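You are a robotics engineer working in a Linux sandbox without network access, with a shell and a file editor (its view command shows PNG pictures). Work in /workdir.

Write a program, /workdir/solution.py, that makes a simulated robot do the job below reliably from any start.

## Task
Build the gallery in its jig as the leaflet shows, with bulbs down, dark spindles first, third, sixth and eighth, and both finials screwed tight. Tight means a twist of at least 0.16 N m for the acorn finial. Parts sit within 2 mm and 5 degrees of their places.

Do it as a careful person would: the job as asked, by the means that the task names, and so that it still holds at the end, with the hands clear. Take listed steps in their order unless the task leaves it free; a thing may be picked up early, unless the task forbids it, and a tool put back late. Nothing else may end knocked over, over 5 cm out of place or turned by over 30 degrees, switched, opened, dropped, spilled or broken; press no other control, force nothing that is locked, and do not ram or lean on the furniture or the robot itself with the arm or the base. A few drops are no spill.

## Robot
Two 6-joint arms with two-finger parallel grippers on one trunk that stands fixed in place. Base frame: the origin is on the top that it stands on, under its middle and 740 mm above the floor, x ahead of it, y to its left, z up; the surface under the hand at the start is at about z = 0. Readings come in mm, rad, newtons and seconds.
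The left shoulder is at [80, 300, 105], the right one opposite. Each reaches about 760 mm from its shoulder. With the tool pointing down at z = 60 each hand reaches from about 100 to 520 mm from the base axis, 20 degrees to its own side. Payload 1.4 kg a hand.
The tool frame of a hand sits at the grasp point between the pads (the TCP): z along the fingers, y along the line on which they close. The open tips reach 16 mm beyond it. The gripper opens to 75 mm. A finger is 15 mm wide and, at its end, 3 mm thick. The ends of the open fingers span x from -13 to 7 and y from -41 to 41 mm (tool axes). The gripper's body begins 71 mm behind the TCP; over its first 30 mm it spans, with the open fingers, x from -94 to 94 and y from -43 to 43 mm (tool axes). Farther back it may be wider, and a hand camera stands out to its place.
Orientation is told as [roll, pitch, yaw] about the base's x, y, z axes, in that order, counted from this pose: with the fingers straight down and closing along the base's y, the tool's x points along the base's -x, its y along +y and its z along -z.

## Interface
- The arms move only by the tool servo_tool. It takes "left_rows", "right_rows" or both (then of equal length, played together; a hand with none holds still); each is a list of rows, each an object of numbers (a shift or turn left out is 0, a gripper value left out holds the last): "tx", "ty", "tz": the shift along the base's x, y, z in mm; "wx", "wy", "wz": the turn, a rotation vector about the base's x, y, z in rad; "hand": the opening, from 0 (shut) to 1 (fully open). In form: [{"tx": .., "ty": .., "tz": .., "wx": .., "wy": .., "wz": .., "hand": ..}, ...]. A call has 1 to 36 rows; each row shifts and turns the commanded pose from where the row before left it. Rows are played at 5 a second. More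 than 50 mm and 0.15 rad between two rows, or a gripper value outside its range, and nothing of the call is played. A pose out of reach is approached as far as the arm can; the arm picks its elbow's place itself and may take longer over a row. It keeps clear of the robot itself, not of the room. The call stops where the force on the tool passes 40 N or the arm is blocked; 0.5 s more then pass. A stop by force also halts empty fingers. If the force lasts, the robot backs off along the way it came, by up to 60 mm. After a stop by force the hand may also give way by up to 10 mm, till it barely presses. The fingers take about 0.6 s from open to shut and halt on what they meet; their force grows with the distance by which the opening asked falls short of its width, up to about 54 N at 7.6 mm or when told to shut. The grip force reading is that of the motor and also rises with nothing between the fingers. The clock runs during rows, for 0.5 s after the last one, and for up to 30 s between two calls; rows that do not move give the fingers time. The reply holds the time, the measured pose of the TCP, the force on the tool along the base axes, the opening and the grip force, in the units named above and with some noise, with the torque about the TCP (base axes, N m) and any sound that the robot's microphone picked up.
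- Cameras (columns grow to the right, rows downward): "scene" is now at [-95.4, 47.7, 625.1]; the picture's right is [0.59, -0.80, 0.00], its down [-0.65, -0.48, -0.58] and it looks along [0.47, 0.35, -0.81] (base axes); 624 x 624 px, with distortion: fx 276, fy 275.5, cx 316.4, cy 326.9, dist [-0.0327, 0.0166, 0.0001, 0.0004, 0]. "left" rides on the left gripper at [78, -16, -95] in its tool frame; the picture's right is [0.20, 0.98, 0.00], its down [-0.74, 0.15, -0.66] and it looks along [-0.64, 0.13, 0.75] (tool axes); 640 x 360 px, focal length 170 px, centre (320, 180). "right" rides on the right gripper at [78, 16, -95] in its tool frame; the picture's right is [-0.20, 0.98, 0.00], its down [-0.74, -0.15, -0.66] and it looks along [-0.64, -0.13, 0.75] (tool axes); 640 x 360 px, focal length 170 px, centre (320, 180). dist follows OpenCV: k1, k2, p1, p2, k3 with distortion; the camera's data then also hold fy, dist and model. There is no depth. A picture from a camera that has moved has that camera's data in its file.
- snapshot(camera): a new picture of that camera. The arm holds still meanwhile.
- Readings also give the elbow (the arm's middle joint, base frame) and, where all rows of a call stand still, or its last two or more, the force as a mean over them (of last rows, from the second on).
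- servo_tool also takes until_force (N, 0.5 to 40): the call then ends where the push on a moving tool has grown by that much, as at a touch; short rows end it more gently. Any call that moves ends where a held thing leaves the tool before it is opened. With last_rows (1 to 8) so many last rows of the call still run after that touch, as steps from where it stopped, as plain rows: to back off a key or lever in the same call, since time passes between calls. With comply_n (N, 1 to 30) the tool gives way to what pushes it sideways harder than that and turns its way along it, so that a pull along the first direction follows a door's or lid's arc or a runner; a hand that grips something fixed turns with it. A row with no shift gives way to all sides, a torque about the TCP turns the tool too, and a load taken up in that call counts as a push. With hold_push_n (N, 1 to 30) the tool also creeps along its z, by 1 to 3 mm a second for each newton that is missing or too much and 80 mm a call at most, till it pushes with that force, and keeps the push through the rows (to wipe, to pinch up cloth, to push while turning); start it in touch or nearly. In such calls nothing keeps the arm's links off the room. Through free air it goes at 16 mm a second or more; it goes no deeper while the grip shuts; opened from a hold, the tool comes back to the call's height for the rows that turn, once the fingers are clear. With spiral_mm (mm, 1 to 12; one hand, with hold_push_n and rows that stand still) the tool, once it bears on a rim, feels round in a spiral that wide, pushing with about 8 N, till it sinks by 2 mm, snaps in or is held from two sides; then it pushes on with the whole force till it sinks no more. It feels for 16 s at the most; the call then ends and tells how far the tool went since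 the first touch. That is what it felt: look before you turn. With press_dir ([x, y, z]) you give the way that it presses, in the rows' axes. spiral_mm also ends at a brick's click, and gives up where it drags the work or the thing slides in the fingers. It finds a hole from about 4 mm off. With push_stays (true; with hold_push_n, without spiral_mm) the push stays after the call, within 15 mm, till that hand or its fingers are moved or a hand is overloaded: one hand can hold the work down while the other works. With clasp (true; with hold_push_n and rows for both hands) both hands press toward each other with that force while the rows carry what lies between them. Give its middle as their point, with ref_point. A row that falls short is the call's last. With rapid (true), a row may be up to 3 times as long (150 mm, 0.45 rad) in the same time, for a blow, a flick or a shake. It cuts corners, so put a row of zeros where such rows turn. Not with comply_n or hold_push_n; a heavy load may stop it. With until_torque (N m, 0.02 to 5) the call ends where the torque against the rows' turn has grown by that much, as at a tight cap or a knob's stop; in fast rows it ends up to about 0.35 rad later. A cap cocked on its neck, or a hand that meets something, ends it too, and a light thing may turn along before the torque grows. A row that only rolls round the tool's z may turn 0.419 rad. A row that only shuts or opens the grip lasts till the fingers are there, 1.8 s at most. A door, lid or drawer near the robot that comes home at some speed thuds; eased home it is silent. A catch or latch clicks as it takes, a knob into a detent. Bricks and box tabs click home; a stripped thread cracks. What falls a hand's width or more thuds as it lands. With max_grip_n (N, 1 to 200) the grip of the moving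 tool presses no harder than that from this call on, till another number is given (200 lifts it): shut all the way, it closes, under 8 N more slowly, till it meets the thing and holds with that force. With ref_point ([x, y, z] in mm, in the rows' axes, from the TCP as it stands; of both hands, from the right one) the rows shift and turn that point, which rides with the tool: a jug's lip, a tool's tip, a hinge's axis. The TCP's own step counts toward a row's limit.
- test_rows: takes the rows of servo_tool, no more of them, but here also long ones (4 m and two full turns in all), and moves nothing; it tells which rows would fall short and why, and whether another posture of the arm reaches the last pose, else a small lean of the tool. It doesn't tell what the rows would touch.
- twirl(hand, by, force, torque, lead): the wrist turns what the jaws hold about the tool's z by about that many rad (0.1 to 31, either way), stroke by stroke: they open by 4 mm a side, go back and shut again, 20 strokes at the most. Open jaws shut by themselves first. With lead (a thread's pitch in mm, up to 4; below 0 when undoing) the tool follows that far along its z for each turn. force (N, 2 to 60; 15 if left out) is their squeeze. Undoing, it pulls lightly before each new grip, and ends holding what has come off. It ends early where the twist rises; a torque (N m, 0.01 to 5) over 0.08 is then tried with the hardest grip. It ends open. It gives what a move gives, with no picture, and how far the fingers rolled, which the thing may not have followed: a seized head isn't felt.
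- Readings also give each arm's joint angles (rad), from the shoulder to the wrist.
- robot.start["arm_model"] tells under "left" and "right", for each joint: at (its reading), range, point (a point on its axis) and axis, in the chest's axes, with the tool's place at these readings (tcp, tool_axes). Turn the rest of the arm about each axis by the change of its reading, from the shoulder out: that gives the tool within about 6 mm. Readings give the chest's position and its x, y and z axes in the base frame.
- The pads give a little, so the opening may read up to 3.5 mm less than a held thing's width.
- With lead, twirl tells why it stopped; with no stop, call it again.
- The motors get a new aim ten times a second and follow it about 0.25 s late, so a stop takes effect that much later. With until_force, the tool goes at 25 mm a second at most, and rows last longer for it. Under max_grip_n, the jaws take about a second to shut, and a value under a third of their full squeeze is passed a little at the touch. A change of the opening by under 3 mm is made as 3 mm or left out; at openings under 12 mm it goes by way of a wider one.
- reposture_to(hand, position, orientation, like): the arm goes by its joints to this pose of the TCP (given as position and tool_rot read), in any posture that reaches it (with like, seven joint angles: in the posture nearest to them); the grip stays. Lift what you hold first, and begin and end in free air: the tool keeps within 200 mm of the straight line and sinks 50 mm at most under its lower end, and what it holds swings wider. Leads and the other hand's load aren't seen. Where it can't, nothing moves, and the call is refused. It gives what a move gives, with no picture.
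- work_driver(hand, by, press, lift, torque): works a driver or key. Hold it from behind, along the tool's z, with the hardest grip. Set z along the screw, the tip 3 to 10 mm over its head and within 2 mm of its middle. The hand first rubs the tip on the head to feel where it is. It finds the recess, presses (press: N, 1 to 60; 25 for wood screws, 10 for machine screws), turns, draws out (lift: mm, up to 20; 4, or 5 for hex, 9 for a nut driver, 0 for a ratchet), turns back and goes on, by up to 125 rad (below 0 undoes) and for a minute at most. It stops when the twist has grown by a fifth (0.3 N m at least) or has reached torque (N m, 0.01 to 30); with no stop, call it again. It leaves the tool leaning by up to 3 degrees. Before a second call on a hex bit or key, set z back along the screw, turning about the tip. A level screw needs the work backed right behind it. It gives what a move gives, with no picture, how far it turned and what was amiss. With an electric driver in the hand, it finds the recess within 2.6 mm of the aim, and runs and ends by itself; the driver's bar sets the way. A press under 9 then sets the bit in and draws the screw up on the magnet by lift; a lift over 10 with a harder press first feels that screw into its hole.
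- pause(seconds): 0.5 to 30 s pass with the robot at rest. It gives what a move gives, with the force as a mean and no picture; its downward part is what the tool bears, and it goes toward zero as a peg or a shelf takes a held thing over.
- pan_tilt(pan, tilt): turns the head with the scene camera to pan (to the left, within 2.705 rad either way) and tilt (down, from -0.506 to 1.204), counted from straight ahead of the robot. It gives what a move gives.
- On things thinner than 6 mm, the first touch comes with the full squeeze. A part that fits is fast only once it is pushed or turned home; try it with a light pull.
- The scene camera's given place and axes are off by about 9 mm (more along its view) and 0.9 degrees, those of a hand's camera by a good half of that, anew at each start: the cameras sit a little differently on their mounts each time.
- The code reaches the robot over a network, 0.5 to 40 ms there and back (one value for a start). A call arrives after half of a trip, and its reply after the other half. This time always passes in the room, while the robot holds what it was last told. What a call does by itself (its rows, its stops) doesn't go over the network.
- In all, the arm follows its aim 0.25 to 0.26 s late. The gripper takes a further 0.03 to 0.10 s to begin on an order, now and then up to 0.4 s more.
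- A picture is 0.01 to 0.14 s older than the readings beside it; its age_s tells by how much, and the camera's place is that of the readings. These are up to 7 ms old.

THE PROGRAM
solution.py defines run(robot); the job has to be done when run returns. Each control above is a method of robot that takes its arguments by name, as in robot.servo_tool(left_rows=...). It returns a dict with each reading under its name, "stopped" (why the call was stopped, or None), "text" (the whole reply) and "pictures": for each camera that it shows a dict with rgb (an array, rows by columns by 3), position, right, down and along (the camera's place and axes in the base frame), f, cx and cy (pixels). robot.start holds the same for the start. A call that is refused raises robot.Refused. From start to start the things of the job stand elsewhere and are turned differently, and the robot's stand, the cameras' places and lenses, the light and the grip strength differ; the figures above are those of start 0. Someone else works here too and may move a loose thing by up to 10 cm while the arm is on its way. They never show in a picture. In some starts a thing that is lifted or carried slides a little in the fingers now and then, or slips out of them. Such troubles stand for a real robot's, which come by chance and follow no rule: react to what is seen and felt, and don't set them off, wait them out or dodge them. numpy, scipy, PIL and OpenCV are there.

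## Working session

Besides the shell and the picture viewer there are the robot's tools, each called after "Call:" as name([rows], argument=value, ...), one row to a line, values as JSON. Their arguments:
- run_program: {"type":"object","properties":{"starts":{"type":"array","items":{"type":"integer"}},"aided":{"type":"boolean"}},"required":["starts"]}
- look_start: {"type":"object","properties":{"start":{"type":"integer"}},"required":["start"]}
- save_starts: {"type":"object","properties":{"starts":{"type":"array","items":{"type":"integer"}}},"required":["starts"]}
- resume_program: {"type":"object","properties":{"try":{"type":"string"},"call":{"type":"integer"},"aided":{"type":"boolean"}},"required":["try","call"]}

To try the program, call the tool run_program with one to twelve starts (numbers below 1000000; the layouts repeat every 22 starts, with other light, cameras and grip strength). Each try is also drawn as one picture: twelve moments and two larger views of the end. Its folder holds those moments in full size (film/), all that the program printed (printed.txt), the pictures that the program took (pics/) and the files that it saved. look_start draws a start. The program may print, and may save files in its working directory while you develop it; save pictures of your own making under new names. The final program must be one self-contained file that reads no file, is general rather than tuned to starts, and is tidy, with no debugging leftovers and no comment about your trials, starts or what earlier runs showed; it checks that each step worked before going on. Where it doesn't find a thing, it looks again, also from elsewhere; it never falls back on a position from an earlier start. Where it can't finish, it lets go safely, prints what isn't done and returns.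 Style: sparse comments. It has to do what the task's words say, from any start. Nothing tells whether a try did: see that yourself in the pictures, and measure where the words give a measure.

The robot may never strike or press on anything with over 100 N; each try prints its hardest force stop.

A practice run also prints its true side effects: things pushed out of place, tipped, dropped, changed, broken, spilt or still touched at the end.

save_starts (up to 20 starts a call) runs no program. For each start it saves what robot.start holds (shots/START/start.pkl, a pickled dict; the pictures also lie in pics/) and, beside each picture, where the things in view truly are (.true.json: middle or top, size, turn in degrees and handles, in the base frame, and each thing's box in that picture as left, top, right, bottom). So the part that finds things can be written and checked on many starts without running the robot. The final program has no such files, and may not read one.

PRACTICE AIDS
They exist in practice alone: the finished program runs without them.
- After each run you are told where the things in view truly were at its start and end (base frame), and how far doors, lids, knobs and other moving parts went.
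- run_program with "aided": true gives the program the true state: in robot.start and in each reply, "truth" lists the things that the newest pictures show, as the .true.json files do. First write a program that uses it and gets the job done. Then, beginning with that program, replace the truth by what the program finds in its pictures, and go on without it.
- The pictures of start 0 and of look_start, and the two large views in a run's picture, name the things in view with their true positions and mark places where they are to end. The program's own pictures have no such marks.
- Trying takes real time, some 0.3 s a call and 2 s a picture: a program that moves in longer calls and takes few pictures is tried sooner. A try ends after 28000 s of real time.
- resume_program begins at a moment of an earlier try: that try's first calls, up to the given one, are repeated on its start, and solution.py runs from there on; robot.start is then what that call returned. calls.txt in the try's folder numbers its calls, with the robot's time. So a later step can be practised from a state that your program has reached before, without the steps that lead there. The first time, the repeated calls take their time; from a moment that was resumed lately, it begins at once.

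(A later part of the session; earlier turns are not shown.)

```bash
cd /workdir; cat src/c_vision.py src/d_world.py
```

```text
# ---------------------------------------------------------------- pictures

class View:
    """A picture with the pose of its camera, and the state of the arm that took it."""

    def __init__(self, picture, arm=None):
        self.rgb, self.f, self.arm = picture['rgb'], picture['f'], arm
        self.centre = np.array([picture['cx'], picture['cy']]) - 0.35
        if 'dist' in picture:
            ideal = np.array([[self.f, 0, picture['cx']], [0, self.f, picture['cy']], [0, 0, 1]])
            real = ideal.copy()
            real[1, 1] = picture['fy']
            self.rgb = cv2.undistort(self.rgb, real, np.array(picture['dist']), None, ideal)
        u, _, v = np.linalg.svd(np.array([picture['right'], picture['down'], picture['along']]).T)
        self.T = pose(picture['position'], u @ v)
        soft = cv2.GaussianBlur(self.rgb.astype(np.float32), (0, 0), 0.6) + 40
        self.tones = cv2.transform(soft, np.array([[0.33, 0.33, 0.33], [1.2, -1.2, 0], [0.45, 0.45, -0.9]], np.float32))
        self.mask = np.zeros(self.rgb.shape[:2], np.uint8)
        self.maps = {}
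        if arm is not None:
            self.state = joints(self.T @ inv(arm.mount), arm.side), arm.sense, arm.width

    @property
    def eye(self):
        return self.T[:3, 3]

    def project(self, points):
        v = (points - self.eye) @ self.T[:3, :3]
        return self.centre + self.f * v[..., :2] / np.maximum(v[..., 2:], 1), v[..., 2]

    def onto(self, pixels, z):
        """Where the sight lines of these pixels meet the level z."""
        rays = np.c_[(pixels - self.centre) / self.f, np.ones(len(pixels))] @ self.T[:3, :3].T
        return self.eye + rays * ((z - self.eye[2]) / np.minimum(rays[:, 2], -1e-6))[:, None]

    def shows(self, pixels, depth):
        high, wide = self.mask.shape
        x, y = pixels[..., 0], pixels[..., 1]
        ok = (depth > 20) & (x > 3) & (x < wide - 4) & (y > 3) & (y < high - 4)
        i = np.where(ok[..., None], pixels + 0.5, 0).astype(int)
        return ok & (self.mask[i[..., 1], i[..., 0]] == 0)

    def paint(self, image, hull, value):
        pixels, depth = self.project(hull)
        if depth.max() > 5:
            cv2.fillConvexPoly(image, cv2.convexHull(np.clip(pixels, -9e3, 9e3).round().astype(np.int32)), value)

    def cover(self, hulls, margin):
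        """Masks these convex bodies out."""
        self.mask[:], self.maps = 0, {}
        for hull in hulls:
            self.paint(self.mask, hull, 1)
        self.mask = cv2.dilate(self.mask, np.ones((2 * margin + 1,) * 2, np.uint8))

    def sample(self, image, pixels):
        pixels = pixels.astype(np.float32)
        return cv2.remap(image, pixels[..., 0], pixels[..., 1], cv2.INTER_LINEAR, borderMode=cv2.BORDER_REPLICATE)

    def flow(self, points, about):
        """How the points move in the picture under a twist about a point."""
        R = self.T[:3, :3]
        v = (points - self.eye) @ R
        J = self.f * (R.T[:2] - (v[:, :2] / v[:, 2:])[..., None] * R.T[2]) / v[:, 2, None, None]
        return np.concatenate([J, np.cross((points - about)[:, None], J)], 2)

    def seek(self, edges, reach):
        """How far along its normal each edge truly lies, and how strong it is there."""
        count = int(reach.max() * 2) + 4
        k, normal = np.arange(-count, count + 1) * 0.5, edges.normal[:, None]
        across = edges.pixels[:, None] + k[:, None] * normal
        profile = sum(self.sample(self.tones, across + a * normal[..., ::-1] * [1, -1]) for a in (-0.8, 0, 0.8)) / 3
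        slope, k = profile[:, 2:] - profile[:, :-2], k[2:-2]
        e = norm(slope) / profile[..., 0].mean(1)[:, None]
        e[(edges.kind[:, None] == Shape.HOLE) & (slope[..., 0] < 0)] = 0
        before, at, after, reach = e[:, :-2], e[:, 1:-1], e[:, 2:], reach[:, None]
        peak = (at >= before) & (at > after) & (np.abs(k) <= reach + 0.25)
        merit = peak * at / (at + 0.1) * np.exp(-0.5 * (k / reach) ** 2)
        i = np.arange(len(e)), merit.argmax(1)
        offset = k[i[1]] + 0.25 * (before[i] - after[i]) / np.minimum(before[i] - 2 * at[i] + after[i], -1e-6)
        return np.where(peak[i], offset, 9), at[i] * peak[i]

    def lines(self):
        """The strength of the thinned edges, and the direction of their normals."""
        if 0 not in self.maps:
            gx, gy = (cv2.Sobel(self.tones, cv2.CV_32F, i, 1 - i, scale=0.125) / self.tones[..., :1] for i in (1, 0))
            xx, xy, yy = dot(gx, gx), dot(gx, gy), dot(gy, gy)
            total, angle = xx + yy, np.arctan2(*(cv2.GaussianBlur(m, (0, 0), 1) for m in (2 * xy, xx - yy))) / 2
            slope = [(np.sqrt(total) * part(angle) * 1e4).astype(np.int16) for part in (np.cos, np.sin)]
            ridge = (cv2.Canny(*slope, 150, 150, L2gradient=True) > 0) & (self.mask == 0)
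            self.maps[0] = ridge * total / (total + 0.035 ** 2), angle
        return self.maps[0]

    def edge_map(self, blur):
        """The edges, blurred, for eight directions."""
        if blur not in self.maps:
            strength, angle = self.lines()
            shares = [np.square(np.cos(angle - k * np.pi / 8)) for k in range(8)]
            layers = np.array([cv2.GaussianBlur(strength * cv2.pow(share, 6), (0, 0), blur) for share in shares])
            self.maps[blur] = (np.minimum(layers * (2.5 * blur), 1) * 255).astype(np.uint8)
        return self.maps[blur]

    def support(self, pixels, normal, blur):
        high, wide = self.mask.shape
        way = np.round(np.arctan2(normal[..., 1], normal[..., 0]) / np.pi * 8).astype(int) % 8
        x, y = np.clip(pixels[..., 0] + 0.5, 0, wide - 1), np.clip(pixels[..., 1] + 0.5, 0, high - 1)
        return self.edge_map(blur)[way, y.astype(int), x.astype(int)] / 255

    def merit(self, shape, poses, blur, every):
        """The support for a shape's edges at each of many poses, and the weight of the edges in view."""
        out = np.zeros((2, len(poses)))
        pixels, depth = self.project(poses[:, :3, 3])
        beyond = (np.abs(pixels - self.centre) - self.centre).max(1) * depth / self.f
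        for i in np.array_split(np.nonzero((depth > 20) & (beyond < shape.radius))[0], len(poses) // 3000 + 1):
            local = (inv(self.T) @ poses[i]).astype(np.float32)
            R, p = local[:, :3, :3], local[:, None, :3, 3]
            points, normal, kind = shape.edges(-(p @ R)[:, 0], every)
            points, normal = points @ R.transpose(0, 2, 1) + p, normal @ R.transpose(0, 2, 1)
            pixels = self.centre + self.f * points[..., :2] / np.maximum(points[..., 2:], 1)
            weight = self.shows(pixels, points[..., 2]) * Shape.WEIGHT[kind]
            out[:, i] = dot(weight, self.support(pixels, normal, blur)), weight.sum(1)
        return out * every / shape.count * np.minimum(300 / norm(poses[:, :3, 3] - self.eye), 1.5)

    def hunt(self, edges, flow, cov, rng):
        """Random search, coarse to fine, for the twist that lays the edges on the picture."""
        root = np.linalg.cholesky(cov + 1e-12 * np.eye(6))
        i = rng.permutation(len(flow))[:300]
        flow = flow[i] @ root
        spread = np.sqrt((flow ** 2).sum((1, 2)).mean())
        tries = rng.normal(size=(3000, 6))
        for k, blur in enumerate([b for b in (5, 3) if b < spread * 0.7] + [2, 2, 1, 1, 1]):
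            pixels = edges.pixels[i] + (tries @ flow.reshape(-1, 6).T).reshape(len(tries), -1, 2)
            merit = self.support(pixels, edges.normal[i], blur).mean(1) - 0.002 * (tries ** 2).sum(1)
            best = tries[np.argsort(-merit)[:30]]
            tries = np.vstack([best, np.repeat(best, 25, 0) + rng.normal(size=(750, 6)) * 0.3 * 0.65 ** k])
        return root @ best[0]


class Edges:
    """Edge points as a view shows them, without those that something hides."""

    def __init__(self, view, points, normal, kind, ok):
        self.points, self.kind = points[ok], kind[ok]
        self.pixels = view.project(self.points)[0]
        self.normal = unit((normal[ok] @ view.T[:3, :3])[:, :2])

    def __len__(self):
        return len(self.points)

    @classmethod
    def of(cls, view, shape, T, blockers):
        eye = carry(inv(T), view.eye)
        points, normal, kind = shape.edges(eye)
        if not shape.boxes:
            beside = points + 0.8 * normal
            kind[(kind == Shape.RIM) & shape.hides(eye, 2 * beside - eye)] = Shape.CREASE
        points = carry(T, points)
        ok = view.shows(*view.project(points)) & (kind != Shape.UNSEEN)
        rays = unit(points - view.eye)
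        for other, place in [(shape, T), *blockers]:
            to = carry(place, other.middle) - view.eye
            i = np.nonzero(ok & (to @ to - (rays @ to) ** 2 < other.radius ** 2))[0]
            if len(i):
                back = inv(place)
                ok[i] = ~other.hides(carry(back, view.eye), carry(back, points[i]), -0.25 if place is T else 0.3)
        return cls(view, points, normal @ T[:3, :3].T, kind, ok)

    @classmethod
    def of_fingers(cls, view, T, width):
        lines = []
        for sign in (-1, 1):
            inside = width / 2 - sign * carry(inv(T), view.eye)[1]
            for path, seen in ((FINGER_FRONT, True), (FINGER_BACK, inside > 5), (FINGER_INNER, inside < -3)):
                path = carry(T, on_finger(path, sign, width))
                lines += [(a + (b - a) * f, b - a) for a, b in zip(path, path[1:]) if seen for f in np.linspace(0.1, 0.9, 8)]
        points, tangent = np.array(lines).transpose(1, 0, 2)
        return cls(view, points, np.cross(tangent, points - view.eye), np.zeros(len(points), int), np.ones(len(points), bool))


def evidence(edges, rows, offset, strength, miss, tolerance):
    """Information matrix and vector of a twist, less what a bias common to all edges could explain."""
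    weight = (strength > 0.03) * strength / (strength + 0.1) / (1 + (miss / tolerance) ** 2) ** 2
    weight *= Shape.WEIGHT[edges.kind]
    weight /= 0.4 ** 2 * (1 + weight.sum() / 80)
    A = np.c_[rows, edges.normal, edges.kind == Shape.RIM, edges.kind == Shape.HOLE]
    H, g = A.T @ (weight[:, None] * A), A.T @ (weight * offset)
    bias = np.linalg.inv(H[6:, 6:] + np.diag(np.array([0.12, 0.12, 0.25, 0.3]) ** -2))
    return H[:6, :6] - H[:6, 6:] @ bias @ H[6:, :6], g[:6] - H[:6, 6:] @ bias @ g[6:]


def agreement(edges, strength, miss):
    weight = Shape.WEIGHT[edges.kind]
    return weight @ ((strength > 0.03) & (np.abs(miss) < 0.9)) / weight.sum()


# ---------------------------------------------------------------- what is known of arms and things

SEEN = 0.6


def doubt(xy, z, tilt, yaw):
    return np.diag(np.array([xy, xy, z, tilt, tilt, yaw]) ** 2)


class Thing:
    """A part. T is its pose in the base frame, or in the tool frame of the arm that holds it."""

    def __init__(self, kind):
        self.kind, self.shape, self.T = kind, SHAPES[kind], None
        self.arm = self.index = self.on = self.last_seen = None
        self.match = self.share = self.sunk = 0

    def correct(self, d):
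        if self.T is not None:
            self.T = nudged(self.T, d)

    @property
    def place(self):
        return self.T if self.arm is None else self.arm.tool @ self.T

    @property
    def middle(self):
        return carry(self.place, self.shape.middle)

    @property
    def pile(self):
        """This thing and those under it."""
        return [self] + ([] if self.on is None else self.on.pile)

    @property
    def base(self):
        return self.pile[-1]

    def lose(self):
        self.last_seen, self.T, self.arm, self.on, self.sunk = self.middle, None, None, None, 0


class Body:
    """How an arm truly stands for its readings: base, zeros, sag, play, slack and camera mount."""
    BASE, ZERO, SAG, PLAY, SLACK, MOUNT = (slice(k, k + 6) for k in range(0, 36, 6))
    SLACK_SIZE = 0.002

    def __init__(self, side):
        self.side, self.mount, self.q, self.sense = side, lens_mount(side), np.zeros(6), np.zeros(6)
        self.index, self.errors = None, np.zeros(36)
        self.errors[self.SAG] = [0, 0.0007, 0.0014, 0.003, 0.015, 0.01]

    def prior(self):
        free = float(self.side < 0)
        return np.diag(np.r_[8 * free + 0.01, 8 * free + 0.01, 4, 0.012, 0.02, 1e-5, 0.03 * free + 1e-5, [0.025] * 5,
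                             1e-5, 0.0005, 0.0008, 0.003, 0.012, 0.015, 0.002, [0.0007] * 5, [self.SLACK_SIZE] * 6,
                             3.5, 3.5, 3.5, 0.007, 0.007, 0.007] ** 2)

    def correct(self, d):
        self.errors = self.errors + d

    def stand(self):
        """The true pose of the frame in which the arm is read."""
        origin = base_of(self.side)
        return nudged(pose(origin), self.errors[self.BASE]) @ pose(-origin)

    def offsets(self, load):
        e = self.errors
        return e[self.ZERO] + e[self.SAG] * load + e[self.PLAY] * self.sense + e[self.SLACK]

    def true(self, q):
        """The tool's true pose at these readings, and its twist by the errors."""
        load = gravity(*chain(q + self.errors[self.ZERO], self.side))
        T, points, axes = chain(q + self.offsets(load), self.side)
        J = np.vstack([np.cross(axes, T[:3, 3] - points).T, axes.T])
        by_base = lever(T[:3, 3] - base_of(self.side))
        return self.stand() @ T, np.hstack([by_base, J, J * load, J * self.sense, J, np.zeros((6, 6))])

    @property
    def tool(self):
        return self.true(self.q)[0]

    def camera(self):
        T, J = self.true(self.q)
        C = T @ nudged(self.mount, self.errors[self.MOUNT])
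        J = lever(C[:3, 3] - T[:3, 3]) @ J
        J[:, self.MOUNT] = both(T[:3, :3])
        return C, J

    def aim(self, T):
        """The readings at which the tool truly stands at T."""
        q = joints(inv(self.stand()) @ T, self.side)
        return q - self.offsets(gravity(*chain(q, self.side)))


class World:
    """A Kalman filter over the arms' errors and the things' poses, fed with the edges in the hands' pictures."""

    def __init__(self):
        self.cov, self.owners = np.zeros((0, 0)), []
        self.rng = np.random.default_rng(0)

    @property
    def things(self):
        """The things whose place is known."""
        return [owner for owner in self.owners if isinstance(owner, Thing) and owner.T is not None]

    def enlist(self, owner, cov=np.zeros((6, 6))):
        n = len(self.cov)
        owner.index = slice(n, n + len(cov))
        self.cov = np.pad(self.cov, (0, len(cov)))
        self.cov[owner.index, owner.index] = cov
        self.owners.append(owner)
        return owner

    def remember(self):
        return self.cov.copy(), [dict(vars(owner)) for owner in self.owners]

    def recall(self, memory):
        self.cov = memory[0].copy()
        for owner, state in zip(self.owners, memory[1]):
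            vars(owner).update(state)

    def put(self, thing, T, cov, arm=None, on=None):
        """Gives a thing a new pose, uncertain by cov and by as much as the thing that it sits on."""
        thing.T, thing.arm, thing.on, i = T, arm, on, thing.index
        J = np.zeros((6, len(self.cov)))
        if on is not None:
            J[:, on.index] = lever(T[:3, 3] - on.T[:3, 3])
        rows = J @ self.cov
        self.cov[i], self.cov[:, i] = rows, rows.T
        self.cov[i, i] = rows @ J.T + cov

    def loosen(self, thing, cov):
        """Allows for a thing having moved, with all that sits on it."""
        J = np.zeros((len(self.cov), 6))
        for other in self.things:
            if thing in other.pile:
                J[other.index] = lever(other.T[:3, 3] - thing.T[:3, 3])
        self.cov += J @ cov @ J.T

    def fade(self, arm, keep):
        """An arm's slack is drawn anew as it moves."""
        i = arm.index.start + np.arange(36)[Body.SLACK]
        arm.errors = arm.errors.copy()
        arm.errors[Body.SLACK] *= keep
        self.cov[i] *= keep
        self.cov[:, i] *= keep
        self.cov[i, i] += (1 - keep ** 2) * Body.SLACK_SIZE ** 2

    def correct(self, d):
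        for owner in self.owners:
            owner.correct(d[owner.index])

    def sighting(self, view, thing):
        """A thing's edges (for None the fingers'), their flow, and its twist before the camera by the errors."""
        arm = view.arm
        view.T, by_camera = arm.camera()
        tool, by_tool = arm.true(arm.q)
        J = np.zeros((6, len(self.cov)))
        if thing is None:
            T, edges = tool, Edges.of_fingers(view, tool, arm.width)
            J[:, arm.index] = by_tool
        else:
            T = thing.place
            edges = Edges.of(view, thing.shape, T, [(t.shape, t.place) for t in self.things if t is not thing])
            J[:, thing.index] = np.eye(6) if thing.arm is None else both(tool[:3, :3])
            if thing.arm is not None:
                J[:, arm.index] = lever(T[:3, 3] - tool[:3, 3]) @ by_tool
        J[:, arm.index] -= lever(T[:3, 3] - view.eye) @ by_camera
        return edges, view.flow(edges.points, T[:3, 3]), J

    def solve(self, cov, facts, done):
        """The correction still due after the one done, and the new covariance."""
        info = sum(J.T @ H @ J for J, H, g in facts)
        cov = np.linalg.solve(np.eye(len(cov)) + cov @ info, cov)
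        cov = (cov + cov.T) / 2
        return cov @ (sum(J.T @ g for J, H, g in facts) + info @ done) - done, cov

    def polish(self, view, targets, cov, done, reaches):
        """Iterated update from the nearest edges. Returns the correction, the covariance and each target's match."""
        after, matches = cov, {}
        for most in reaches:
            seen = []
            for target in targets:
                edges, flow, J = self.sighting(view, target)
                if len(edges) >= 10:
                    rows = (edges.normal[..., None] * flow).sum(1)
                    reach = np.clip(1.3 + 2 * np.sqrt(dot(rows @ (J @ after @ J.T), rows)), 1.5, most)
                    seen.append((target, edges, J, rows, *view.seek(edges, reach), reach))
            if not seen:
                break
            step = np.zeros(len(cov))
            for k in range(4):
                facts = [(J, *evidence(edges, rows, offset, strength, offset - rows @ (J @ step), reach * (0.5 + 0.5 ** k)))
                         for _, edges, J, rows, offset, strength, reach in seen]
                step, after = self.solve(cov, facts, done)
            self.correct(step)
            done = done + step
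            matches = {target: agreement(edges, strength, offset - rows @ (J @ step))
                       for target, edges, J, rows, offset, strength, _ in seen}
        return done, after, matches

    def absorb(self, view, targets):
        """Takes in what a picture shows of the targets. Returns for each one in view its match and the share in view."""
        arm = view.arm
        blur = np.sqrt(np.diag(self.cov)[arm.index][Body.MOUNT][:3].max())
        view.T = arm.camera()[0]
        view.cover([carry(arm.tool, hull) for hull in arm.hulls()], 2 + int(blur * 1.5))
        sizes = {t: len(self.sighting(view, t)[0]) for t in targets}
        done, cov, matches, good = np.zeros(len(self.cov)), self.cov, {}, []
        for target in sorted((t for t in targets if sizes[t] >= 10), key=lambda t: (t is not None, -sizes[t])):
            edges, flow, J = self.sighting(view, target)
            if len(edges) < 10:
                continue
            C, start = J @ cov @ J.T, np.zeros(len(cov))
            if ((flow @ C) * flow).sum((1, 2)).mean() > 1.5 ** 2:
                start = cov @ J.T @ np.linalg.solve(C + 1e-12 * np.eye(6), view.hunt(edges, flow, C, self.rng))
                self.correct(start)
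            step, after, match = self.polish(view, [target], cov, start, (3, 2))
            matches[target] = match.get(target, 0)
            if matches[target] > (0.72 if start.any() else SEEN):
                good.append(target)
                done, cov = done + step, after
            else:
                self.correct(-step)
        done, self.cov, final = self.polish(view, good, self.cov, done, (1.6, 1.6))
        matches.update(final)
        view.T = arm.camera()[0]
        return {t: (match, sizes[t] / t.shape.count) for t, match in matches.items() if t is not None}

    def review(self, view, targets):
        """Absorbs an earlier picture."""
        arm = view.arm
        now = arm.q, arm.sense, arm.width
        arm.q, arm.sense, arm.width = view.state
        self.fade(arm, 0)
        seen = self.absorb(view, targets)
        self.fade(arm, 0)
        arm.q, arm.sense, arm.width = now
        return seen
```

```bash
cd /workdir; cat src/e_arm.py src/f_planner.py src/g_search.py
```

```text
# ---------------------------------------------------------------- moving an arm

ALLOWANCE = np.array([4, 4, 4, 0.02, 0.02, 0.025])
GRAIN = np.repeat([10, 10000], 3)  # the robot's steps to a mm and to a rad


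class Trouble(Exception):
    """A step did not work."""


def glide(start, goal, step):
    """Poses on the straight way from start to goal."""
    twist = gap(start, goal)
    count = int(max(norm(twist[:3]) / step, norm(twist[3:]) / min(0.146, step / 150))) + 1
    return [nudged(start, twist * (k + 1) / count) for k in range(count)]


class Arm(Body):
    """One arm. Poses given to it are true ones; it sends the readings that lead there."""

    def __init__(self, robot, world, name):
        super().__init__(1 if name == 'left' else -1)
        self.robot, self.world, self.name, self.held, self.hold = robot, world, name, None, None
        world.enlist(self, self.prior())
        self.read(robot.start)
        self.sent, self.allowance, self.ready = self.reading, np.zeros(6), False

    def read(self, reply):
        roll, pitch, yaw = reply[self.name + '_tool_rot']
        self.reading = pose(reply[self.name + '_position'], turn(Z * yaw) @ turn(Y * pitch) @ turn(X * roll) @ DOWN)
        self.q, self.width = joints(self.reading, self.side), reply[self.name + '_grip_width']
        self.force = np.array(reply.get(self.name + '_mean force', reply[self.name + '_ft_force']))
        self.torque, self.reply = np.array(reply[self.name + '_wrist_torque']), reply

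    def hulls(self):
        return [on_finger(part, sign, self.width) for part in (FINGER_TIP, FINGER_ROOT) for sign in (-1, 1)] + [PALM]

    def play(self, poses, width=None, **options):
        """Plays poses of the readings' frame as rows. Returns whether all of them were played."""
        poses = [T for start, goal in zip([self.sent, *poses], poses) for T in glide(start, goal, 48)]
        for first in range(0, len(poses), 36):
            rows, moved, last, sense = [], 0.0, self.sent, self.sense
            for T in poses[first:first + 36]:
                q = joints(T, self.side)
                if leeway(q) < -0.08:
                    raise Trouble('a pose is out of reach')
                if leeway(q) < 0.01:
                    q = np.clip(q, LOW + 0.01, HIGH - 0.01)
                    T = chain(q, self.side)[0]
                twist = np.round(gap(last, T) * GRAIN) / GRAIN
                rows.append(dict(zip(('tx', 'ty', 'tz', 'wx', 'wy', 'wz'), twist.tolist())))
                if width is not None:
                    rows[-1]['hand'] = float(min(width / FULL_OPEN, 1))
                step = q - joints(last, self.side)
                last, sense, moved = nudged(last, twist), np.clip(sense + step / 0.004, -1, 1), moved + np.abs(step).max()
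            try:
                reply = self.robot.servo_tool(**{self.name + '_rows': rows}, **options)
            except self.robot.Refused as refusal:
                raise Trouble(f'a move was refused ({refusal})')
            self.read(reply)
            self.sent, self.sense = last, sense
            self.world.fade(self, 0.99 * np.exp(-moved / 0.5))
            stopped = reply['stopped'] or 'out of reach' in reply['text']
            if stopped:
                self.sent = self.reading
            if self.held is not None and self.width < 4:
                thing, self.held = self.held, None
                thing.lose()
                raise Trouble(f'the {thing.kind} has slipped out of the fingers')
            if stopped:
                return False
        return True

    def go(self, T, step=15, **options):
        return self.play(glide(self.sent, chain(self.aim(T), self.side)[0], step), **options)

    def follow(self, postures, pace=1.0, **options):
        """Moves through these postures, easing in and out."""
        ends = [joints(self.sent, self.side), *postures]
        path = np.vstack([np.linspace(a, b, 12, endpoint=False) for a, b in zip(ends, postures)] + [ends[-1]])
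        probe = [chain(q, self.side)[0] for q in path]
        steps = np.array([gap(a, b) for a, b in zip(probe, probe[1:])])
        rows = np.r_[0, np.cumsum(np.maximum(norm(steps[:, :3]) / 44, norm(steps[:, 3:]) / 0.135) / pace + 1e-9)]
        k = np.arange(int(rows[-1]) + 3)
        done = np.cumsum(np.minimum(np.minimum(k + 1, len(k) - k) / 3, 1))
        return self.play([chain([np.interp(s, rows, angles) for angles in path.T], self.side)[0]
                          for s in done * rows[-1] / done[-1]], **options)

    def eased(self, T, pivot):
        """T, leaning outward about the pivot as far as the wrist needs at that height."""
        for _ in range(5):
            T = about(pivot, np.cross(outward(T, self.side), Z) * max(0, self.aim(T)[3] - HIGH[3] + 0.035)) @ T
        return T

    def steer(self, T, **options):
        """Goes to T with the allowance for the joints' friction, and learns that anew."""
        ok = self.go(nudged(T, self.allowance), **options)
        miss = gap(self.tool, T)
        self.allowance = np.clip(self.allowance + 0.6 * miss, -ALLOWANCE, ALLOWANCE)
        return miss if ok else None

    def settle(self, T):
        for _ in range(3):
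            miss = self.steer(T)
            if miss is None or norm(miss[:3]) < 0.9:
                break

    def grip(self, width):
        self.play([self.sent] * (3 if width else 5), width)

    def relax(self):
        """In free air: takes up an offset between the poses sent and those reached."""
        self.allowance = np.zeros(6)
        if (np.abs(gap(self.sent, self.reading)) > ALLOWANCE).any():
            self.sent = self.reading

    def snapshot(self):
        view = View(self.robot.snapshot(camera=self.name)['pictures'][self.name], self)
        self.q = view.state[0]
        return view

    def balls(self):
        """Centres and radii of balls that cover the whole arm."""
        T, points, axes = chain(self.q, self.side)
        centres, radii = arm_balls(points, axes, self.side)
        upper, hand = np.linspace(points[1], points[2], 5), carry(T, [(0, 0, -20), (-45, 0, -90), (45, 0, -90), (-44, 0, -150)])
        return np.vstack([centres, upper, hand]), np.r_[radii, [50] * 9]


# ---------------------------------------------------------------- planning

# Solids are a centre, half sizes, and whether they are round. These are the robot's mast and pedestals, with a margin.
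FRAME = np.array([(0, 0, 350, 22, 22, 350, 1), (0, 0, 20, 55, 55, 20, 1), (60, 300, 70, 52, 52, 70, 1),
                  (60, -300, 70, 52, 52, 70, 1), (60, 300, 0, 45, 155, 45, 0), (60, -300, 0, 45, 155, 45, 0)], float)


class Room:
    """The solids that a hand has to keep clear of."""

    def __init__(self, things, arms=()):
        rows = [(np.eye(4), solid) for solid in FRAME] + [(t.T, solid) for t in things for solid in t.shape.solids]
        rows += [(pose(centre), (0, 0, 0, r, r, r, 1)) for arm in arms for centre, r in zip(*arm.balls())]
        self.centre = np.array([carry(T, solid[:3]) for T, solid in rows])
        self.axes = np.array([T[:3, :3] for T, _ in rows])
        self.half = np.array([solid[3:6] for _, solid in rows], float)
        self.round = np.array([solid[6] > 0 for _, solid in rows])

    def distances(self, points, among=slice(None)):
        v = np.abs((points - self.centre[among, None]) @ self.axes[among])
        drums = self.round[among]
        v[drums, :, 0], v[drums, :, 1] = np.hypot(v[drums, :, 0], v[drums, :, 1]), -1e3
        v -= self.half[among, None]
        return norm(np.maximum(v, 0)) + np.minimum(v.max(2), 0)

    def clearance(self, points, radii=0.0, most=30):
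        middle = (points.min(0) + points.max(0)) / 2
        near = self.distances(middle[None])[:, 0] < (norm(points - middle) + radii).max() + most
        least = min((points[:, 2] - radii).min(), most)
        return min(least, (self.distances(points, near) - radii).min()) if near.any() else least

    def hand_clearance(self, T, side, width, most=30):
        return min(self.clearance(carry(T, balls[:, :3]), balls[:, 3], most) for balls in hand_balls(side, round(width)))


def raised(q, side, by):
    """A posture with the hand higher up: leaning outward and drawn inward as far as wrist and elbow need."""
    T = shifted(chain(q, side)[0], Z * by)
    for _ in range(70):
        up, out = joints(T, side), outward(T, side)
        if up[2] < min(q[2], 0.6):
            T = shifted(T, out * -3)
        elif overhang(up) < 45:
            T = shifted(T, out * 3)
        elif up[3] > HIGH[3] - 0.04:
            T = about(T[:3, 3], np.cross(out, Z) * 0.02) @ T
        else:
            return np.clip(up, LOW + 0.02, HIGH - 0.02)
    return q


def route(arm, room, goal, widths, load):
    """Legs of postures (up, across, down) with room to spare for hand, forearm and load, or None."""
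    start, side, stand = joints(arm.sent, arm.side), arm.side, arm.stand()

    def measure(q):
        T, points, axes = chain(q + arm.offsets(gravity(*chain(q, side))), side)
        T = stand @ T
        spare = [room.hand_clearance(T, side, width, 50) for width in widths]
        spare += [room.clearance(*arm_balls(points, axes, side), 50), elbow_room(T, points, side) + 12]
        return min(spare + [room.clearance(carry(T, points), 0, 50) for points in load])

    def passes(a, b, wanted):
        probe = [chain(q, side)[0] for q in np.linspace(a, b, 5)]
        sweep = 4 * max(norm(g[:3]) + 90 * norm(g[3:]) for g in map(gap, probe, probe[1:])) + 1e-6
        share = 0.0
        while share < 1:
            spare = measure(a + (b - a) * share) - wanted
            if spare < 0:
                return False
            share += (spare + 4) / sweep
        return True

    def ladder(q):
        rungs = [(q, measure(q))]
        for lift in (25, 30, 35, 40, 50, 60):
            up = raised(rungs[-1][0], side, lift)
            if not passes(rungs[-1][0], up, min(rungs[0][1] - 2.5, 5)):
                break
            rungs.append((up, measure(up)))
        return rungs

    ups, downs = ladder(start), ladder(goal)
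    pairs = sorted(product(range(len(ups)), range(len(downs))), key=lambda ij: sum(ij) + max(ij))
    for wanted, (i, j) in product((22, 12), pairs):
        (a, spare_a), (b, spare_b) = ups[i], downs[j]
        near, far = sorted((a, b), key=lambda q: norm((chain(q, side)[0][:3, 3] - base_of(side))[:2]))
        drawn_in = np.r_[0.8 * far[0] + 0.2 * near[0], near[1:]]
        for way in ([a, b], [a, drawn_in, b]):
            if min(spare_a, spare_b) > wanted + 2 and all(passes(p, q, wanted) for p, q in zip(way, way[1:])):
                return [[q for q, _ in ups[1:i + 1]], *([q] for q in way[1:]), [q for q, _ in downs[:j]][::-1]]
    return None


class Grip:
    """A way to hold a thing: the tool's pose in its frame, tilted in the fingers' plane, and the width there."""

    def __init__(self, height, width, tilt, pad, floor=-99.0, along=0.0, cost=0.0):
        R = turn(Y * -tilt) @ DOWN
        T = pose((along, 0, height) - R @ (Z * pad), R)
        self.T = shifted(T, Z * max(0, floor - carry(T, FINGER_TIP)[:, 2].min()))
        self.width, self.tilt, self.cost = width, tilt, cost + 1.5 * min(abs(tilt - 0.1), 1.2) ** 1.5

    def feels(self, opening):
        """Whether shut fingers read as they do with this grip."""
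        return abs(opening + 1.2 - self.width) < 3


STEEP, SLANTED = np.radians(np.arange(-30, 51, 10)), np.radians(np.arange(-160, 161, 10))
GRIPS = {
    'foot rail': [Grip(9, 36, t, 10, 3, x, abs(x) / 15) for t in STEEP for x in (0, -50, 50)],
    'top rail': [Grip(8, 30, t, 10, 3, x, abs(x) / 15) for t in STEEP for x in (0, -50, 50, -90, 90)],
    'spindle': [Grip(62, 14, t, 10) for t in STEEP] + [Grip(62, 14, t, 13, cost=2) for t in SLANTED],
    'post': [Grip(53, 24, t, pad, cost=(pad - 9) / 2) for t in SLANTED[5:-5] for pad in (9, 12)],
    'finial': [Grip(8, 28, t, 10, 2.5) for t in STEEP] + [Grip(8, 28, t, pad, cost=pad / 2 - 4) for t in SLANTED for pad in (10, 13)],
}
WIDE, AJAR = 13, 7

# The moves of a thing onto itself. A post may also be turned upside down.
TURNS = {kind: np.array([flat(0, 0, 0, a) for a in np.arange(0, 6.28, np.pi if 'rail' in kind else np.pi / 12)]) for kind in GRIPS}
SYMMETRIES = {**TURNS, 'post': np.vstack([TURNS['post'], pose(Z * POST[-1][1], DOWN) @ TURNS['post']])}


def approach(H):
    """The steepest way up that keeps a thing between the fingers."""
    return unit(Z - H[:3, 1] * H[2, 1])


def stance_for(arm, room, poses, width, rises, sight=None):
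    """The best of these tool poses, each to be kept along a way up. Returns cost and number, or None."""
    back, side, ranked = inv(arm.stand()), arm.side, []
    offsets = arm.offsets(np.array([0, 8, 5, 1, 0, 0]))
    reach = norm(poses[:, :3, 3] - poses[:, :3, :3] @ TOOL - base_of(side) - SHOULDER * Z)
    for k in np.nonzero((poses[:, 2, 2] < -0.2) & (np.abs(poses[:, 2, 1]) < 0.6) & (reach < 620))[0]:
        H = poses[k]
        q = joints(back @ H, side) - offsets
        if leeway(q) > 0.04:
            up = joints(back @ shifted(H, approach(H) * rises[-1]), side) - offsets
            excess = max(0, up[3] - HIGH[3] + 0.15)
            up[3] -= excess
            spare = min(leeway(q), leeway(up))
            if spare > 0.04 and excess < 0.3 and q[2] > 0.6 and up[2] > 0.51:
                strain = 0.2 * abs(q[5]) + 0.5 * abs(q[4] - np.pi / 2) + 0.2 / (q[2] - 0.45)
                ranked.append((strain + 0.08 / spare + 5 * excess, k))
    best = None
    for cost, k in sorted(ranked):
        if best is not None and cost + 0.5 > best[0]:
            break
        H = poses[k]
        clear = min(room.hand_clearance(shifted(H, approach(H) * rise), side, width) for rise in rises)
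        clear = min(clear, elbow_room(*chain(joints(back @ H, side), side)[:2], side))
        if sight is not None:
            line = np.linspace(sight, carry(H, arm.mount[:3, 3]), 12)[2:]
            cost += 0.15 * max(0, 12 - room.clearance(line))
        if clear > 0.8 and (best is None or cost + 4 / clear < best[0]):
            best = cost + 4 / clear, k
    return best


# ---------------------------------------------------------------- finding things in pictures

TABLE = np.array([(-60, -360), (740, 920)])
LEVELS = {'board': BOARD_TOP, 'stand': BOARD_TOP, 'jig': JIG_TOP}
SMALL = ('spindle', 'post', 'finial')


def lying(tilt, radius, middle):
    return pose(Z * radius) @ spin(Y * tilt) @ pose(Z * -middle)


# How things rest: a small one on whatever is under it, a large one above the table.
RESTS = {'spindle': [lying(0, 39, 39), lying(1.59, 7.7, 39)],
         'post': [lying(0, 30, 30), lying(1.57, 11.7, 30)],
         'finial': [lying(0, 14, 14), lying(1.57, 13.7, 14), lying(1.91, 12.9, 14)],
         'foot rail': [pose(), pose(Z * BOARD_TOP)], 'top rail': [pose(), pose(Z * BOARD_TOP)]}


def on_table(points):
    return (np.abs(points[:, :2] - TABLE.mean(0)) < np.ptp(TABLE, axis=0) / 2).all(1)


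def around(spot, radius):
    return lambda points: norm(points[:, :2] - spot[:2]) < radius


def level(things, points):
    """The height of the table, or of the board or jig on it, under these points."""
    z = np.zeros(len(points))
    for thing in things:
        if thing.kind in LEVELS:
            inside = np.abs(carry(inv(thing.T), points * [1, 1, 0]))[:, :2] < thing.shape.boxes[0][1, :2]
            z[inside.all(1)] = LEVELS[thing.kind]
    return z


def corners(T, solid, grow):
    drum = [(np.cos(a), np.sin(a), z) for a in np.arange(8) * np.pi / 4 for z in (-1, 1)]
    return carry(T, solid[:3] + (solid[3:6] + grow) * np.array(drum if solid[6] else list(product((-1, 1), repeat=3))))


def mask_known(view, things):
    """Hides the robot and the known things from a search, but not what stands on them."""
    known = np.zeros_like(view.mask)
    for thing in sorted(things, key=lambda t: t.kind not in LEVELS):
        for k, solid in enumerate(thing.shape.solids):
            view.paint(known, corners(thing.T, solid, 2.5), 1)
            if k == 0 and thing.kind in LEVELS:
                view.paint(known, corners(thing.T, solid, -3)[1::2] + 3 * Z, 0)
    for solid in FRAME:
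        view.paint(known, corners(pose(), solid, 6), 1)
    view.mask, view.maps = view.mask | known, {}


def tone(views, point):
    """Brightness, redness and yellowness at a point, as most views show them."""
    tones = [view.sample(view.tones, view.project(point)[0][None, None])[0, 0]
             for view in views if view.shows(*view.project(point))]
    return np.median([(t[0], t[1] / t[0], t[2] / t[0]) for t in tones] or [(0, 0, 0)], axis=0)


def blob_seeds(views, things, rests, wanted, rng):
    """Rows (x, y, yaw, rest, rise, pitch) around the spots where edges of all directions gather."""
    x, y = np.meshgrid(*(np.arange(lo, hi, 5) for lo, hi in TABLE.T))
    points = np.c_[x.ravel(), y.ravel(), np.zeros(x.size)]
    points[:, 2] = level(things, points) + 18
    got, seen = 0, 0
    for view in views:
        pixels, depth = view.project(points)
        shown = view.shows(pixels, depth)
        column, row = np.where(shown, pixels.T + 0.5, 0).astype(int)
        got, seen = got + shown * np.sort(view.edge_map(5)[:, row, column], 0)[:5].mean(0), seen + shown
    lively = (got / (seen + 0.5) * wanted(points)).astype(np.float32)
    peaks = np.nonzero((lively > 0) & (lively == cv2.dilate(lively.reshape(x.shape), np.ones((7, 7))).ravel()))[0]
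    if not len(peaks):
        return np.zeros((0, 6))
    count = min(50000, 8000 * len(peaks))
    spots = points[rng.choice(peaks[np.argsort(-lively[peaks])[:30]], count), :2] + rng.normal(size=(count, 2)) * 14
    propped = (rng.random((count, 1)) < 0.3) * rng.normal((4, 0), (4, 0.3), (count, 2))
    return np.c_[spots, rng.uniform(-np.pi, np.pi, count), rng.integers(len(rests), size=count), propped]


def line_seeds(views, shape, rests, wanted, rng):
    """Such rows that each lay a level edge of the shape on an edge in a picture."""
    marks, rows = shape.marks[(np.abs(shape.marks[:, 5]) < 0.01) & (shape.marks[:, 12] == Shape.CREASE)], []
    for view in views:
        strength, angle = view.lines()
        row, column = np.nonzero(strength > 0.5)
        k = rng.choice(np.arange(len(row)), 150000 // len(views) * (len(row) > 0))
        mark, rest = rng.choice(marks, len(k)), rng.integers(len(rests), size=len(k))
        pixels, normal, z = np.c_[column[k], row[k]], angle[row[k], column[k]], mark[:, 2] + rests[rest, 2, 3]
        a, b = view.onto(pixels, z), view.onto(pixels + np.c_[-np.sin(normal), np.cos(normal)], z)
        yaw = heading((b - a).T) - heading(mark[:, 3:5].T) + np.pi * rng.integers(2, size=len(k))
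        origin = a[:, :2] @ [1, 1j] - mark[:, :2] @ [1, 1j] * np.exp(1j * yaw)
        rows.append(np.c_[origin.real, origin.imag, yaw, rest, np.zeros((len(k), 2))])
    rows = np.vstack(rows)
    return rng.permutation(rows[on_table(rows) & wanted(rows)])[:40000]


def search(kind, views, things, wanted, rng):
    """Where a shape's edges fit the views, the best first: merit, pose and its doubt. wanted tells where to seek."""
    shape, rests, small = SHAPES[kind], np.array(RESTS.get(kind, [pose()])), kind in SMALL

    def posed(rows):
        x, y, yaw, rest, rise, pitch = rows.T
        c, s, cp, sp = np.cos(yaw), np.sin(yaw), np.cos(pitch), np.sin(pitch)
        rest = rests[rest.astype(int)]
        R = np.moveaxis([[c * cp, -s, c * sp], [s * cp, c, s * sp], [-sp, 0 * c, cp]], 2, 0)
        T, middle = rest.copy(), rest[:, :3] @ np.r_[shape.middle, 1] * small
        T[:, :3, 3] -= middle
        T[:, :3] = R @ T[:, :3]
        T[:, :3, 3] += middle + np.c_[x, y, rise + level(things, rows[:, :3]) * small]
        return T

    def merit(rows, blur, edges):
        poses, every = posed(rows), max(1, shape.count // edges)
        got, seen = sum(view.merit(shape, poses, blur, every) for view in views)
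        return got / (seen + 0.2) * np.where(rows[:, 5] == 0, 1, 0.88) * wanted(rows)

    rows = blob_seeds(views, things, rests, wanted, rng) if small else line_seeds(views, shape, rests, wanted, rng)
    if not len(rows):
        return []
    rows = rows[np.argsort(-merit(rows, 2 if small else 3, 70))]
    for keep, blur, mm in ((500, 2, 5), (250, 2, 4), (120, 2, 3), (70, 1, 2), (40, 1, 1.5), (30, 1, 1), (30, 1, 0.6)):
        rows = rows[:10 * keep]
        cells = np.c_[rows[:, :2] // 14, rows[:, 3], rows[:, 5] == 0, np.round(posed(rows)[:, :2, 2 * small] / 0.7)]
        rows = rows[np.sort(np.unique(cells, axis=0, return_index=True)[1])][:keep]
        steps = rng.normal(size=(len(rows), 24, 6)) * [1, 1, 1 / shape.radius, 0, 0.6, 0.03] * rng.choice((0.4, 1, 3), (24, 1))
        steps[rows[:, 5] == 0, :, 4:] = 0
        if not small:
            steps[:, 16:] = 10 * steps[:, 16:, :1] * np.c_[np.cos(rows[:, 2]), np.sin(rows[:, 2]), 0 * rows[:, :4]][:, None]
        steps[:, 0] = 0
        tries = rows[:, None] + mm * steps
        merits = merit(tries.reshape(-1, 6), blur, 70 if keep > 70 else 200).reshape(len(rows), -1)
        order = np.argsort(-merits.max(1))
        rows = tries[order, merits.argmax(1)[order]]
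    room, inner, found = Room(things), shape.middle + (shape.cloud[::3] - shape.middle) * 0.8, []
    for value, row, T in zip(merits.max(1)[order], rows, posed(rows)):
        _, red, yellow = tone(views, carry(T, shape.middle))
        wooden = not small or kind == 'spindle' or yellow > 0.12 and (kind == 'post' or red > 0.3)
        if value > 0.1 and wooden and room.clearance(carry(T, inner)) > -1:
            found.append((value, T, resting(shape, T, 3, row[5] != 0) if small else doubt(4, 0.2, 0.001, 0.02)))
    return found


def resting(shape, T, mm, propped=False):
    """The doubt in the pose of a turned part that rests within some mm of T."""
    R, flat_out = T[:3, :3], lean(T) > 0.8
    angles = (0.15, 0.15) if propped else (0.12, 0.08 if shape is SHAPES['finial'] else 0.02) if flat_out else (0.01, 0.01)
    M = lever(-R @ shape.middle) @ np.block([[EYE, 0 * EYE], [0 * EYE, R]])
    return M @ np.diag(np.array([mm, mm, 2.5 if propped else 0.4, *angles, 1e-4]) ** 2) @ M.T
```

```bash
cd /workdir; cat src/h_scout.py
```

```text
# ---------------------------------------------------------------- looking about

# Bearing from straight ahead to the arm's own side, radius, height, tilt, roll, sway and opening.
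SURVEY = {'left': [(0, 280, 210, 0.35, 0, 0, 75), (-0.9, 300, 210, 0.35, -0.7, 0, 30), (-0.7, 300, 210, 0.35, 1.2, -0.3, 75),
                   (-0.1, 320, 210, 0.4, -1.3, 0.3, 50), (0.2, 230, 290, 0.8, -0.3, 0, 75), (0.6, 300, 210, 0.35, -1.2, 0, 50),
                   (0.7, 380, 200, 0.42, 0.4, 0, 30), (0.9, 200, 200, 0.3, 0, 0, 75), (1.3, 380, 200, 0.42, 0.2, 0, 75),
                   (1.7, 330, 210, 0.35, -1.1, 0.3, 50)],
          'right': [(0, 280, 210, 0.35, 0, 0, 75), (-0.9, 300, 210, 0.35, -0.7, 0, 30), (-0.7, 300, 210, 0.35, 1.2, -0.3, 75),
                    (-0.4, 230, 290, 0.8, -0.3, 0, 75), (-0.1, 320, 210, 0.4, -1.3, 0.3, 50)]}
PARK = {'left': (1.0, 220, 220, 0.45, 0, 0), 'right': (0, 240, 450, 1.3, 0, 0)}
GONE = 0.45


def stance(side, bearing, radius, z, tilt, roll, sway):
    R = turn(Z * bearing * side)
    return pose(base_of(side) + R @ X * radius + Z * z, R @ turn(Y * -tilt) @ turn(X * sway * side) @ turn(Z * roll * side) @ DOWN)


def outlooks(arm, room, spot, aside, distance):
    """Free poses of a hand that points at a spot, the best first."""
    for more, share, tilt in product((0, 50, 100), (1, 0.6, 0.3, 0), np.arange(0.25, 1.05, 0.1)):
        R = turn(Z * (heading(spot - base_of(arm.side)) + aside * share)) @ turn(Y * -tilt) @ DOWN
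        H = pose(spot - R[:, 2] * (more + max(distance, (110 - spot[2]) / np.cos(tilt))), R)
        if leeway(arm.aim(H)) > 0.06 and room.hand_clearance(H, arm.side, FULL_OPEN) > 20:
            yield H


def rating(sights):
    """The mean match over some sights."""
    match, share = np.array([*sights, (0, 0.05)]).T
    return match @ share / share.sum()


class Scout:
    """Moves the arms through free air and keeps track of where things are."""

    def __init__(self, robot):
        self.robot, self.world = robot, World()
        self.arms = [Arm(robot, self.world, name) for name in ('left', 'right')]
        self.active = self.arms[0]

    def new(self, kind):
        return self.world.enlist(Thing(kind))

    def known(self, *but):
        return [t for t in self.world.things if t.arm is None and t not in but]

    def room(self, arm, *but, more=()):
        return Room([*self.known(*but), *more], [other for other in self.arms if other not in (arm, self.active)])

    def park(self, arm):
        self.travel(arm, stance(arm.side, *PARK[arm.name]))

    def use(self, arm):
        """Parks the other arm. An arm's first pictures tell how it truly stands."""
        if arm is not self.active:
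            self.park(self.active)
            self.active = arm
        if not arm.ready:
            sights = [sight for view in self.sweep(arm) for sight in self.world.review(view, self.known() + [None]).values()]
            arm.ready = rating(sights) > SEEN

    def try_travel(self, arm, T, width=None):
        """Returns whether there was a free way to T."""
        goal, width = arm.aim(T), width if arm.held is None else None
        load = [] if arm.held is None else [carry(arm.held.T, arm.held.shape.cloud[::2])]
        legs = leeway(goal) > 0 and route(arm, self.room(arm), goal, {round(width or arm.width), round(arm.width)}, load)
        for k, leg in enumerate(legs or []):
            if leg and not arm.follow(leg, 1 if 0 < k < len(legs) - 1 else 0.7, width=width if k == 1 else None):
                raise Trouble('the arm was stopped on its way')
        if legs:
            arm.relax()
        return bool(legs)

    def travel(self, arm, T, width=None):
        if not self.try_travel(arm, T, width):
            raise Trouble('there is no free way for the arm')

    def study(self, view):
        seen = self.world.absorb(view, self.world.things)
        for thing in self.world.things:
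            thing.match, thing.share = seen.get(thing, (0, 0))
        return view

    def look(self, arm):
        return self.study(arm.snapshot())

    def glance(self, arm, thing):
        """Whether a thing is seen in its place. The same view over again is not learnt from."""
        memory = self.world.remember()
        self.look(arm)
        there = thing.match > GONE
        self.world.recall(memory)
        return there

    def sweep(self, arm):
        """Pictures of the whole table from high above it."""
        return [arm.snapshot() for *way, width in SURVEY[arm.name] if self.try_travel(arm, stance(arm.side, *way), width)]

    def peek(self, arm, spot, asides, distance=110):
        """Pictures of a spot from close by, each from as far to that side as the arm can go."""
        views = []
        for aside in asides:
            with suppress(Trouble):
                if any(self.try_travel(arm, H, FULL_OPEN) for H in outlooks(arm, self.room(arm), spot, aside, distance)):
                    views.append(self.look(arm))
        return views

    def pick_out(self, thing, views, wanted):
        """Gives a thing the pose that fits the views best. Returns its match and share in each view."""
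        world, thing.T = self.world, None
        for view in views:
            world.review(view, [])
            mask_known(view, self.known())
        before, tried, best = world.remember(), [], (0, world.remember(), {})
        for merit, T, cov in search(thing.kind, views, self.known(), wanted, world.rng):
            middle = carry(T, thing.shape.middle)
            if len(tried) < 4 and all(norm(middle - other) > 10 or abs(T[:3, 2] @ axis) < 0.9 for other, axis in tried):
                tried.append((middle, T[:3, 2]))
                world.put(thing, T, cov)
                sights = {view: sight for view in views for sight in world.review(view, [thing]).values()}
                score = rating(sights.values()) + 2 * merit
                if score > best[0] and abs(thing.middle[2] - middle[2]) < 6:
                    best = score, world.remember(), sights
                world.recall(before)
        world.recall(best[1])
        return best[2]

    def find(self, arm, thing, views, wanted=on_table):
        """Seeks a thing in the views, and makes sure of it from close by. New pictures are added to the views."""
        refused, small = [], thing.kind in SMALL

        def left_over(points):
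            return np.all([wanted(points), *(~near(points) for near in refused)], axis=0)

        for _ in range(4 if views else 0):
            sights = self.pick_out(thing, views, left_over)
            if thing.T is None or not small and rating(sights.values()) > 0.7:
                break
            spot, thing.T = thing.middle, None
            close = self.peek(arm, spot, (-0.8, 0, 0.8), 110 if small else 190)
            views += close
            sights = self.pick_out(thing, views, around(spot, 35 if small else 70))
            if rating(sorted(sights[view] for view in close if view in sights)[-2:]) > SEEN:
                break
            thing.T = None
            refused.append(around(spot, 25))
        return thing.T is not None

    def find_from_above(self, things):
        """Finds large things with the head's camera."""
        view = View(self.robot.snapshot(camera='scene')['pictures']['scene'])
        for thing in things:
            for _, T, _ in search(thing.kind, [view], self.known(), on_table, self.world.rng)[:1]:
                self.world.put(thing, T, doubt(18, 0.2, 0.001, 0.025))

    def locate(self, thing):
        """Finds a thing anew: near where it was last seen, else all over the table and with either arm."""
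        arm, spot = self.active, thing.last_seen
        if spot is not None:
            spot = np.r_[spot[:2], 20]
            if self.find(arm, thing, self.peek(arm, spot, (-1, -0.3, 0.3, 1), 190), around(spot, 170)):
                return
        for arm in (arm, *(other for other in self.arms if other is not arm and arm.held is None), arm):
            self.use(arm)
            if self.find(arm, thing, self.sweep(arm)):
                return
        raise Trouble(f'the {thing.kind} is not to be found')

    def trace(self, base):
        """Finds a jig or a stand anew, with all that sits on it."""
        world, old = self.world, base.T
        riders = [(t, inv(old) @ t.T) for t in self.known(base) if t.base is base]
        base.lose()
        for rider, _ in riders:
            rider.T = None
        try:
            self.locate(base)
        finally:
            if base.T is None:
                base.T = old
            if base.T[:3, 0] @ old[:3, 0] < 0:
                base.T = base.T @ flat(0, 0, 0, np.pi)
            for rider, local in riders:
                world.put(rider, base.T @ local, doubt(0.7, 0.3, 0.01, 0.005), on=rider.on)
```

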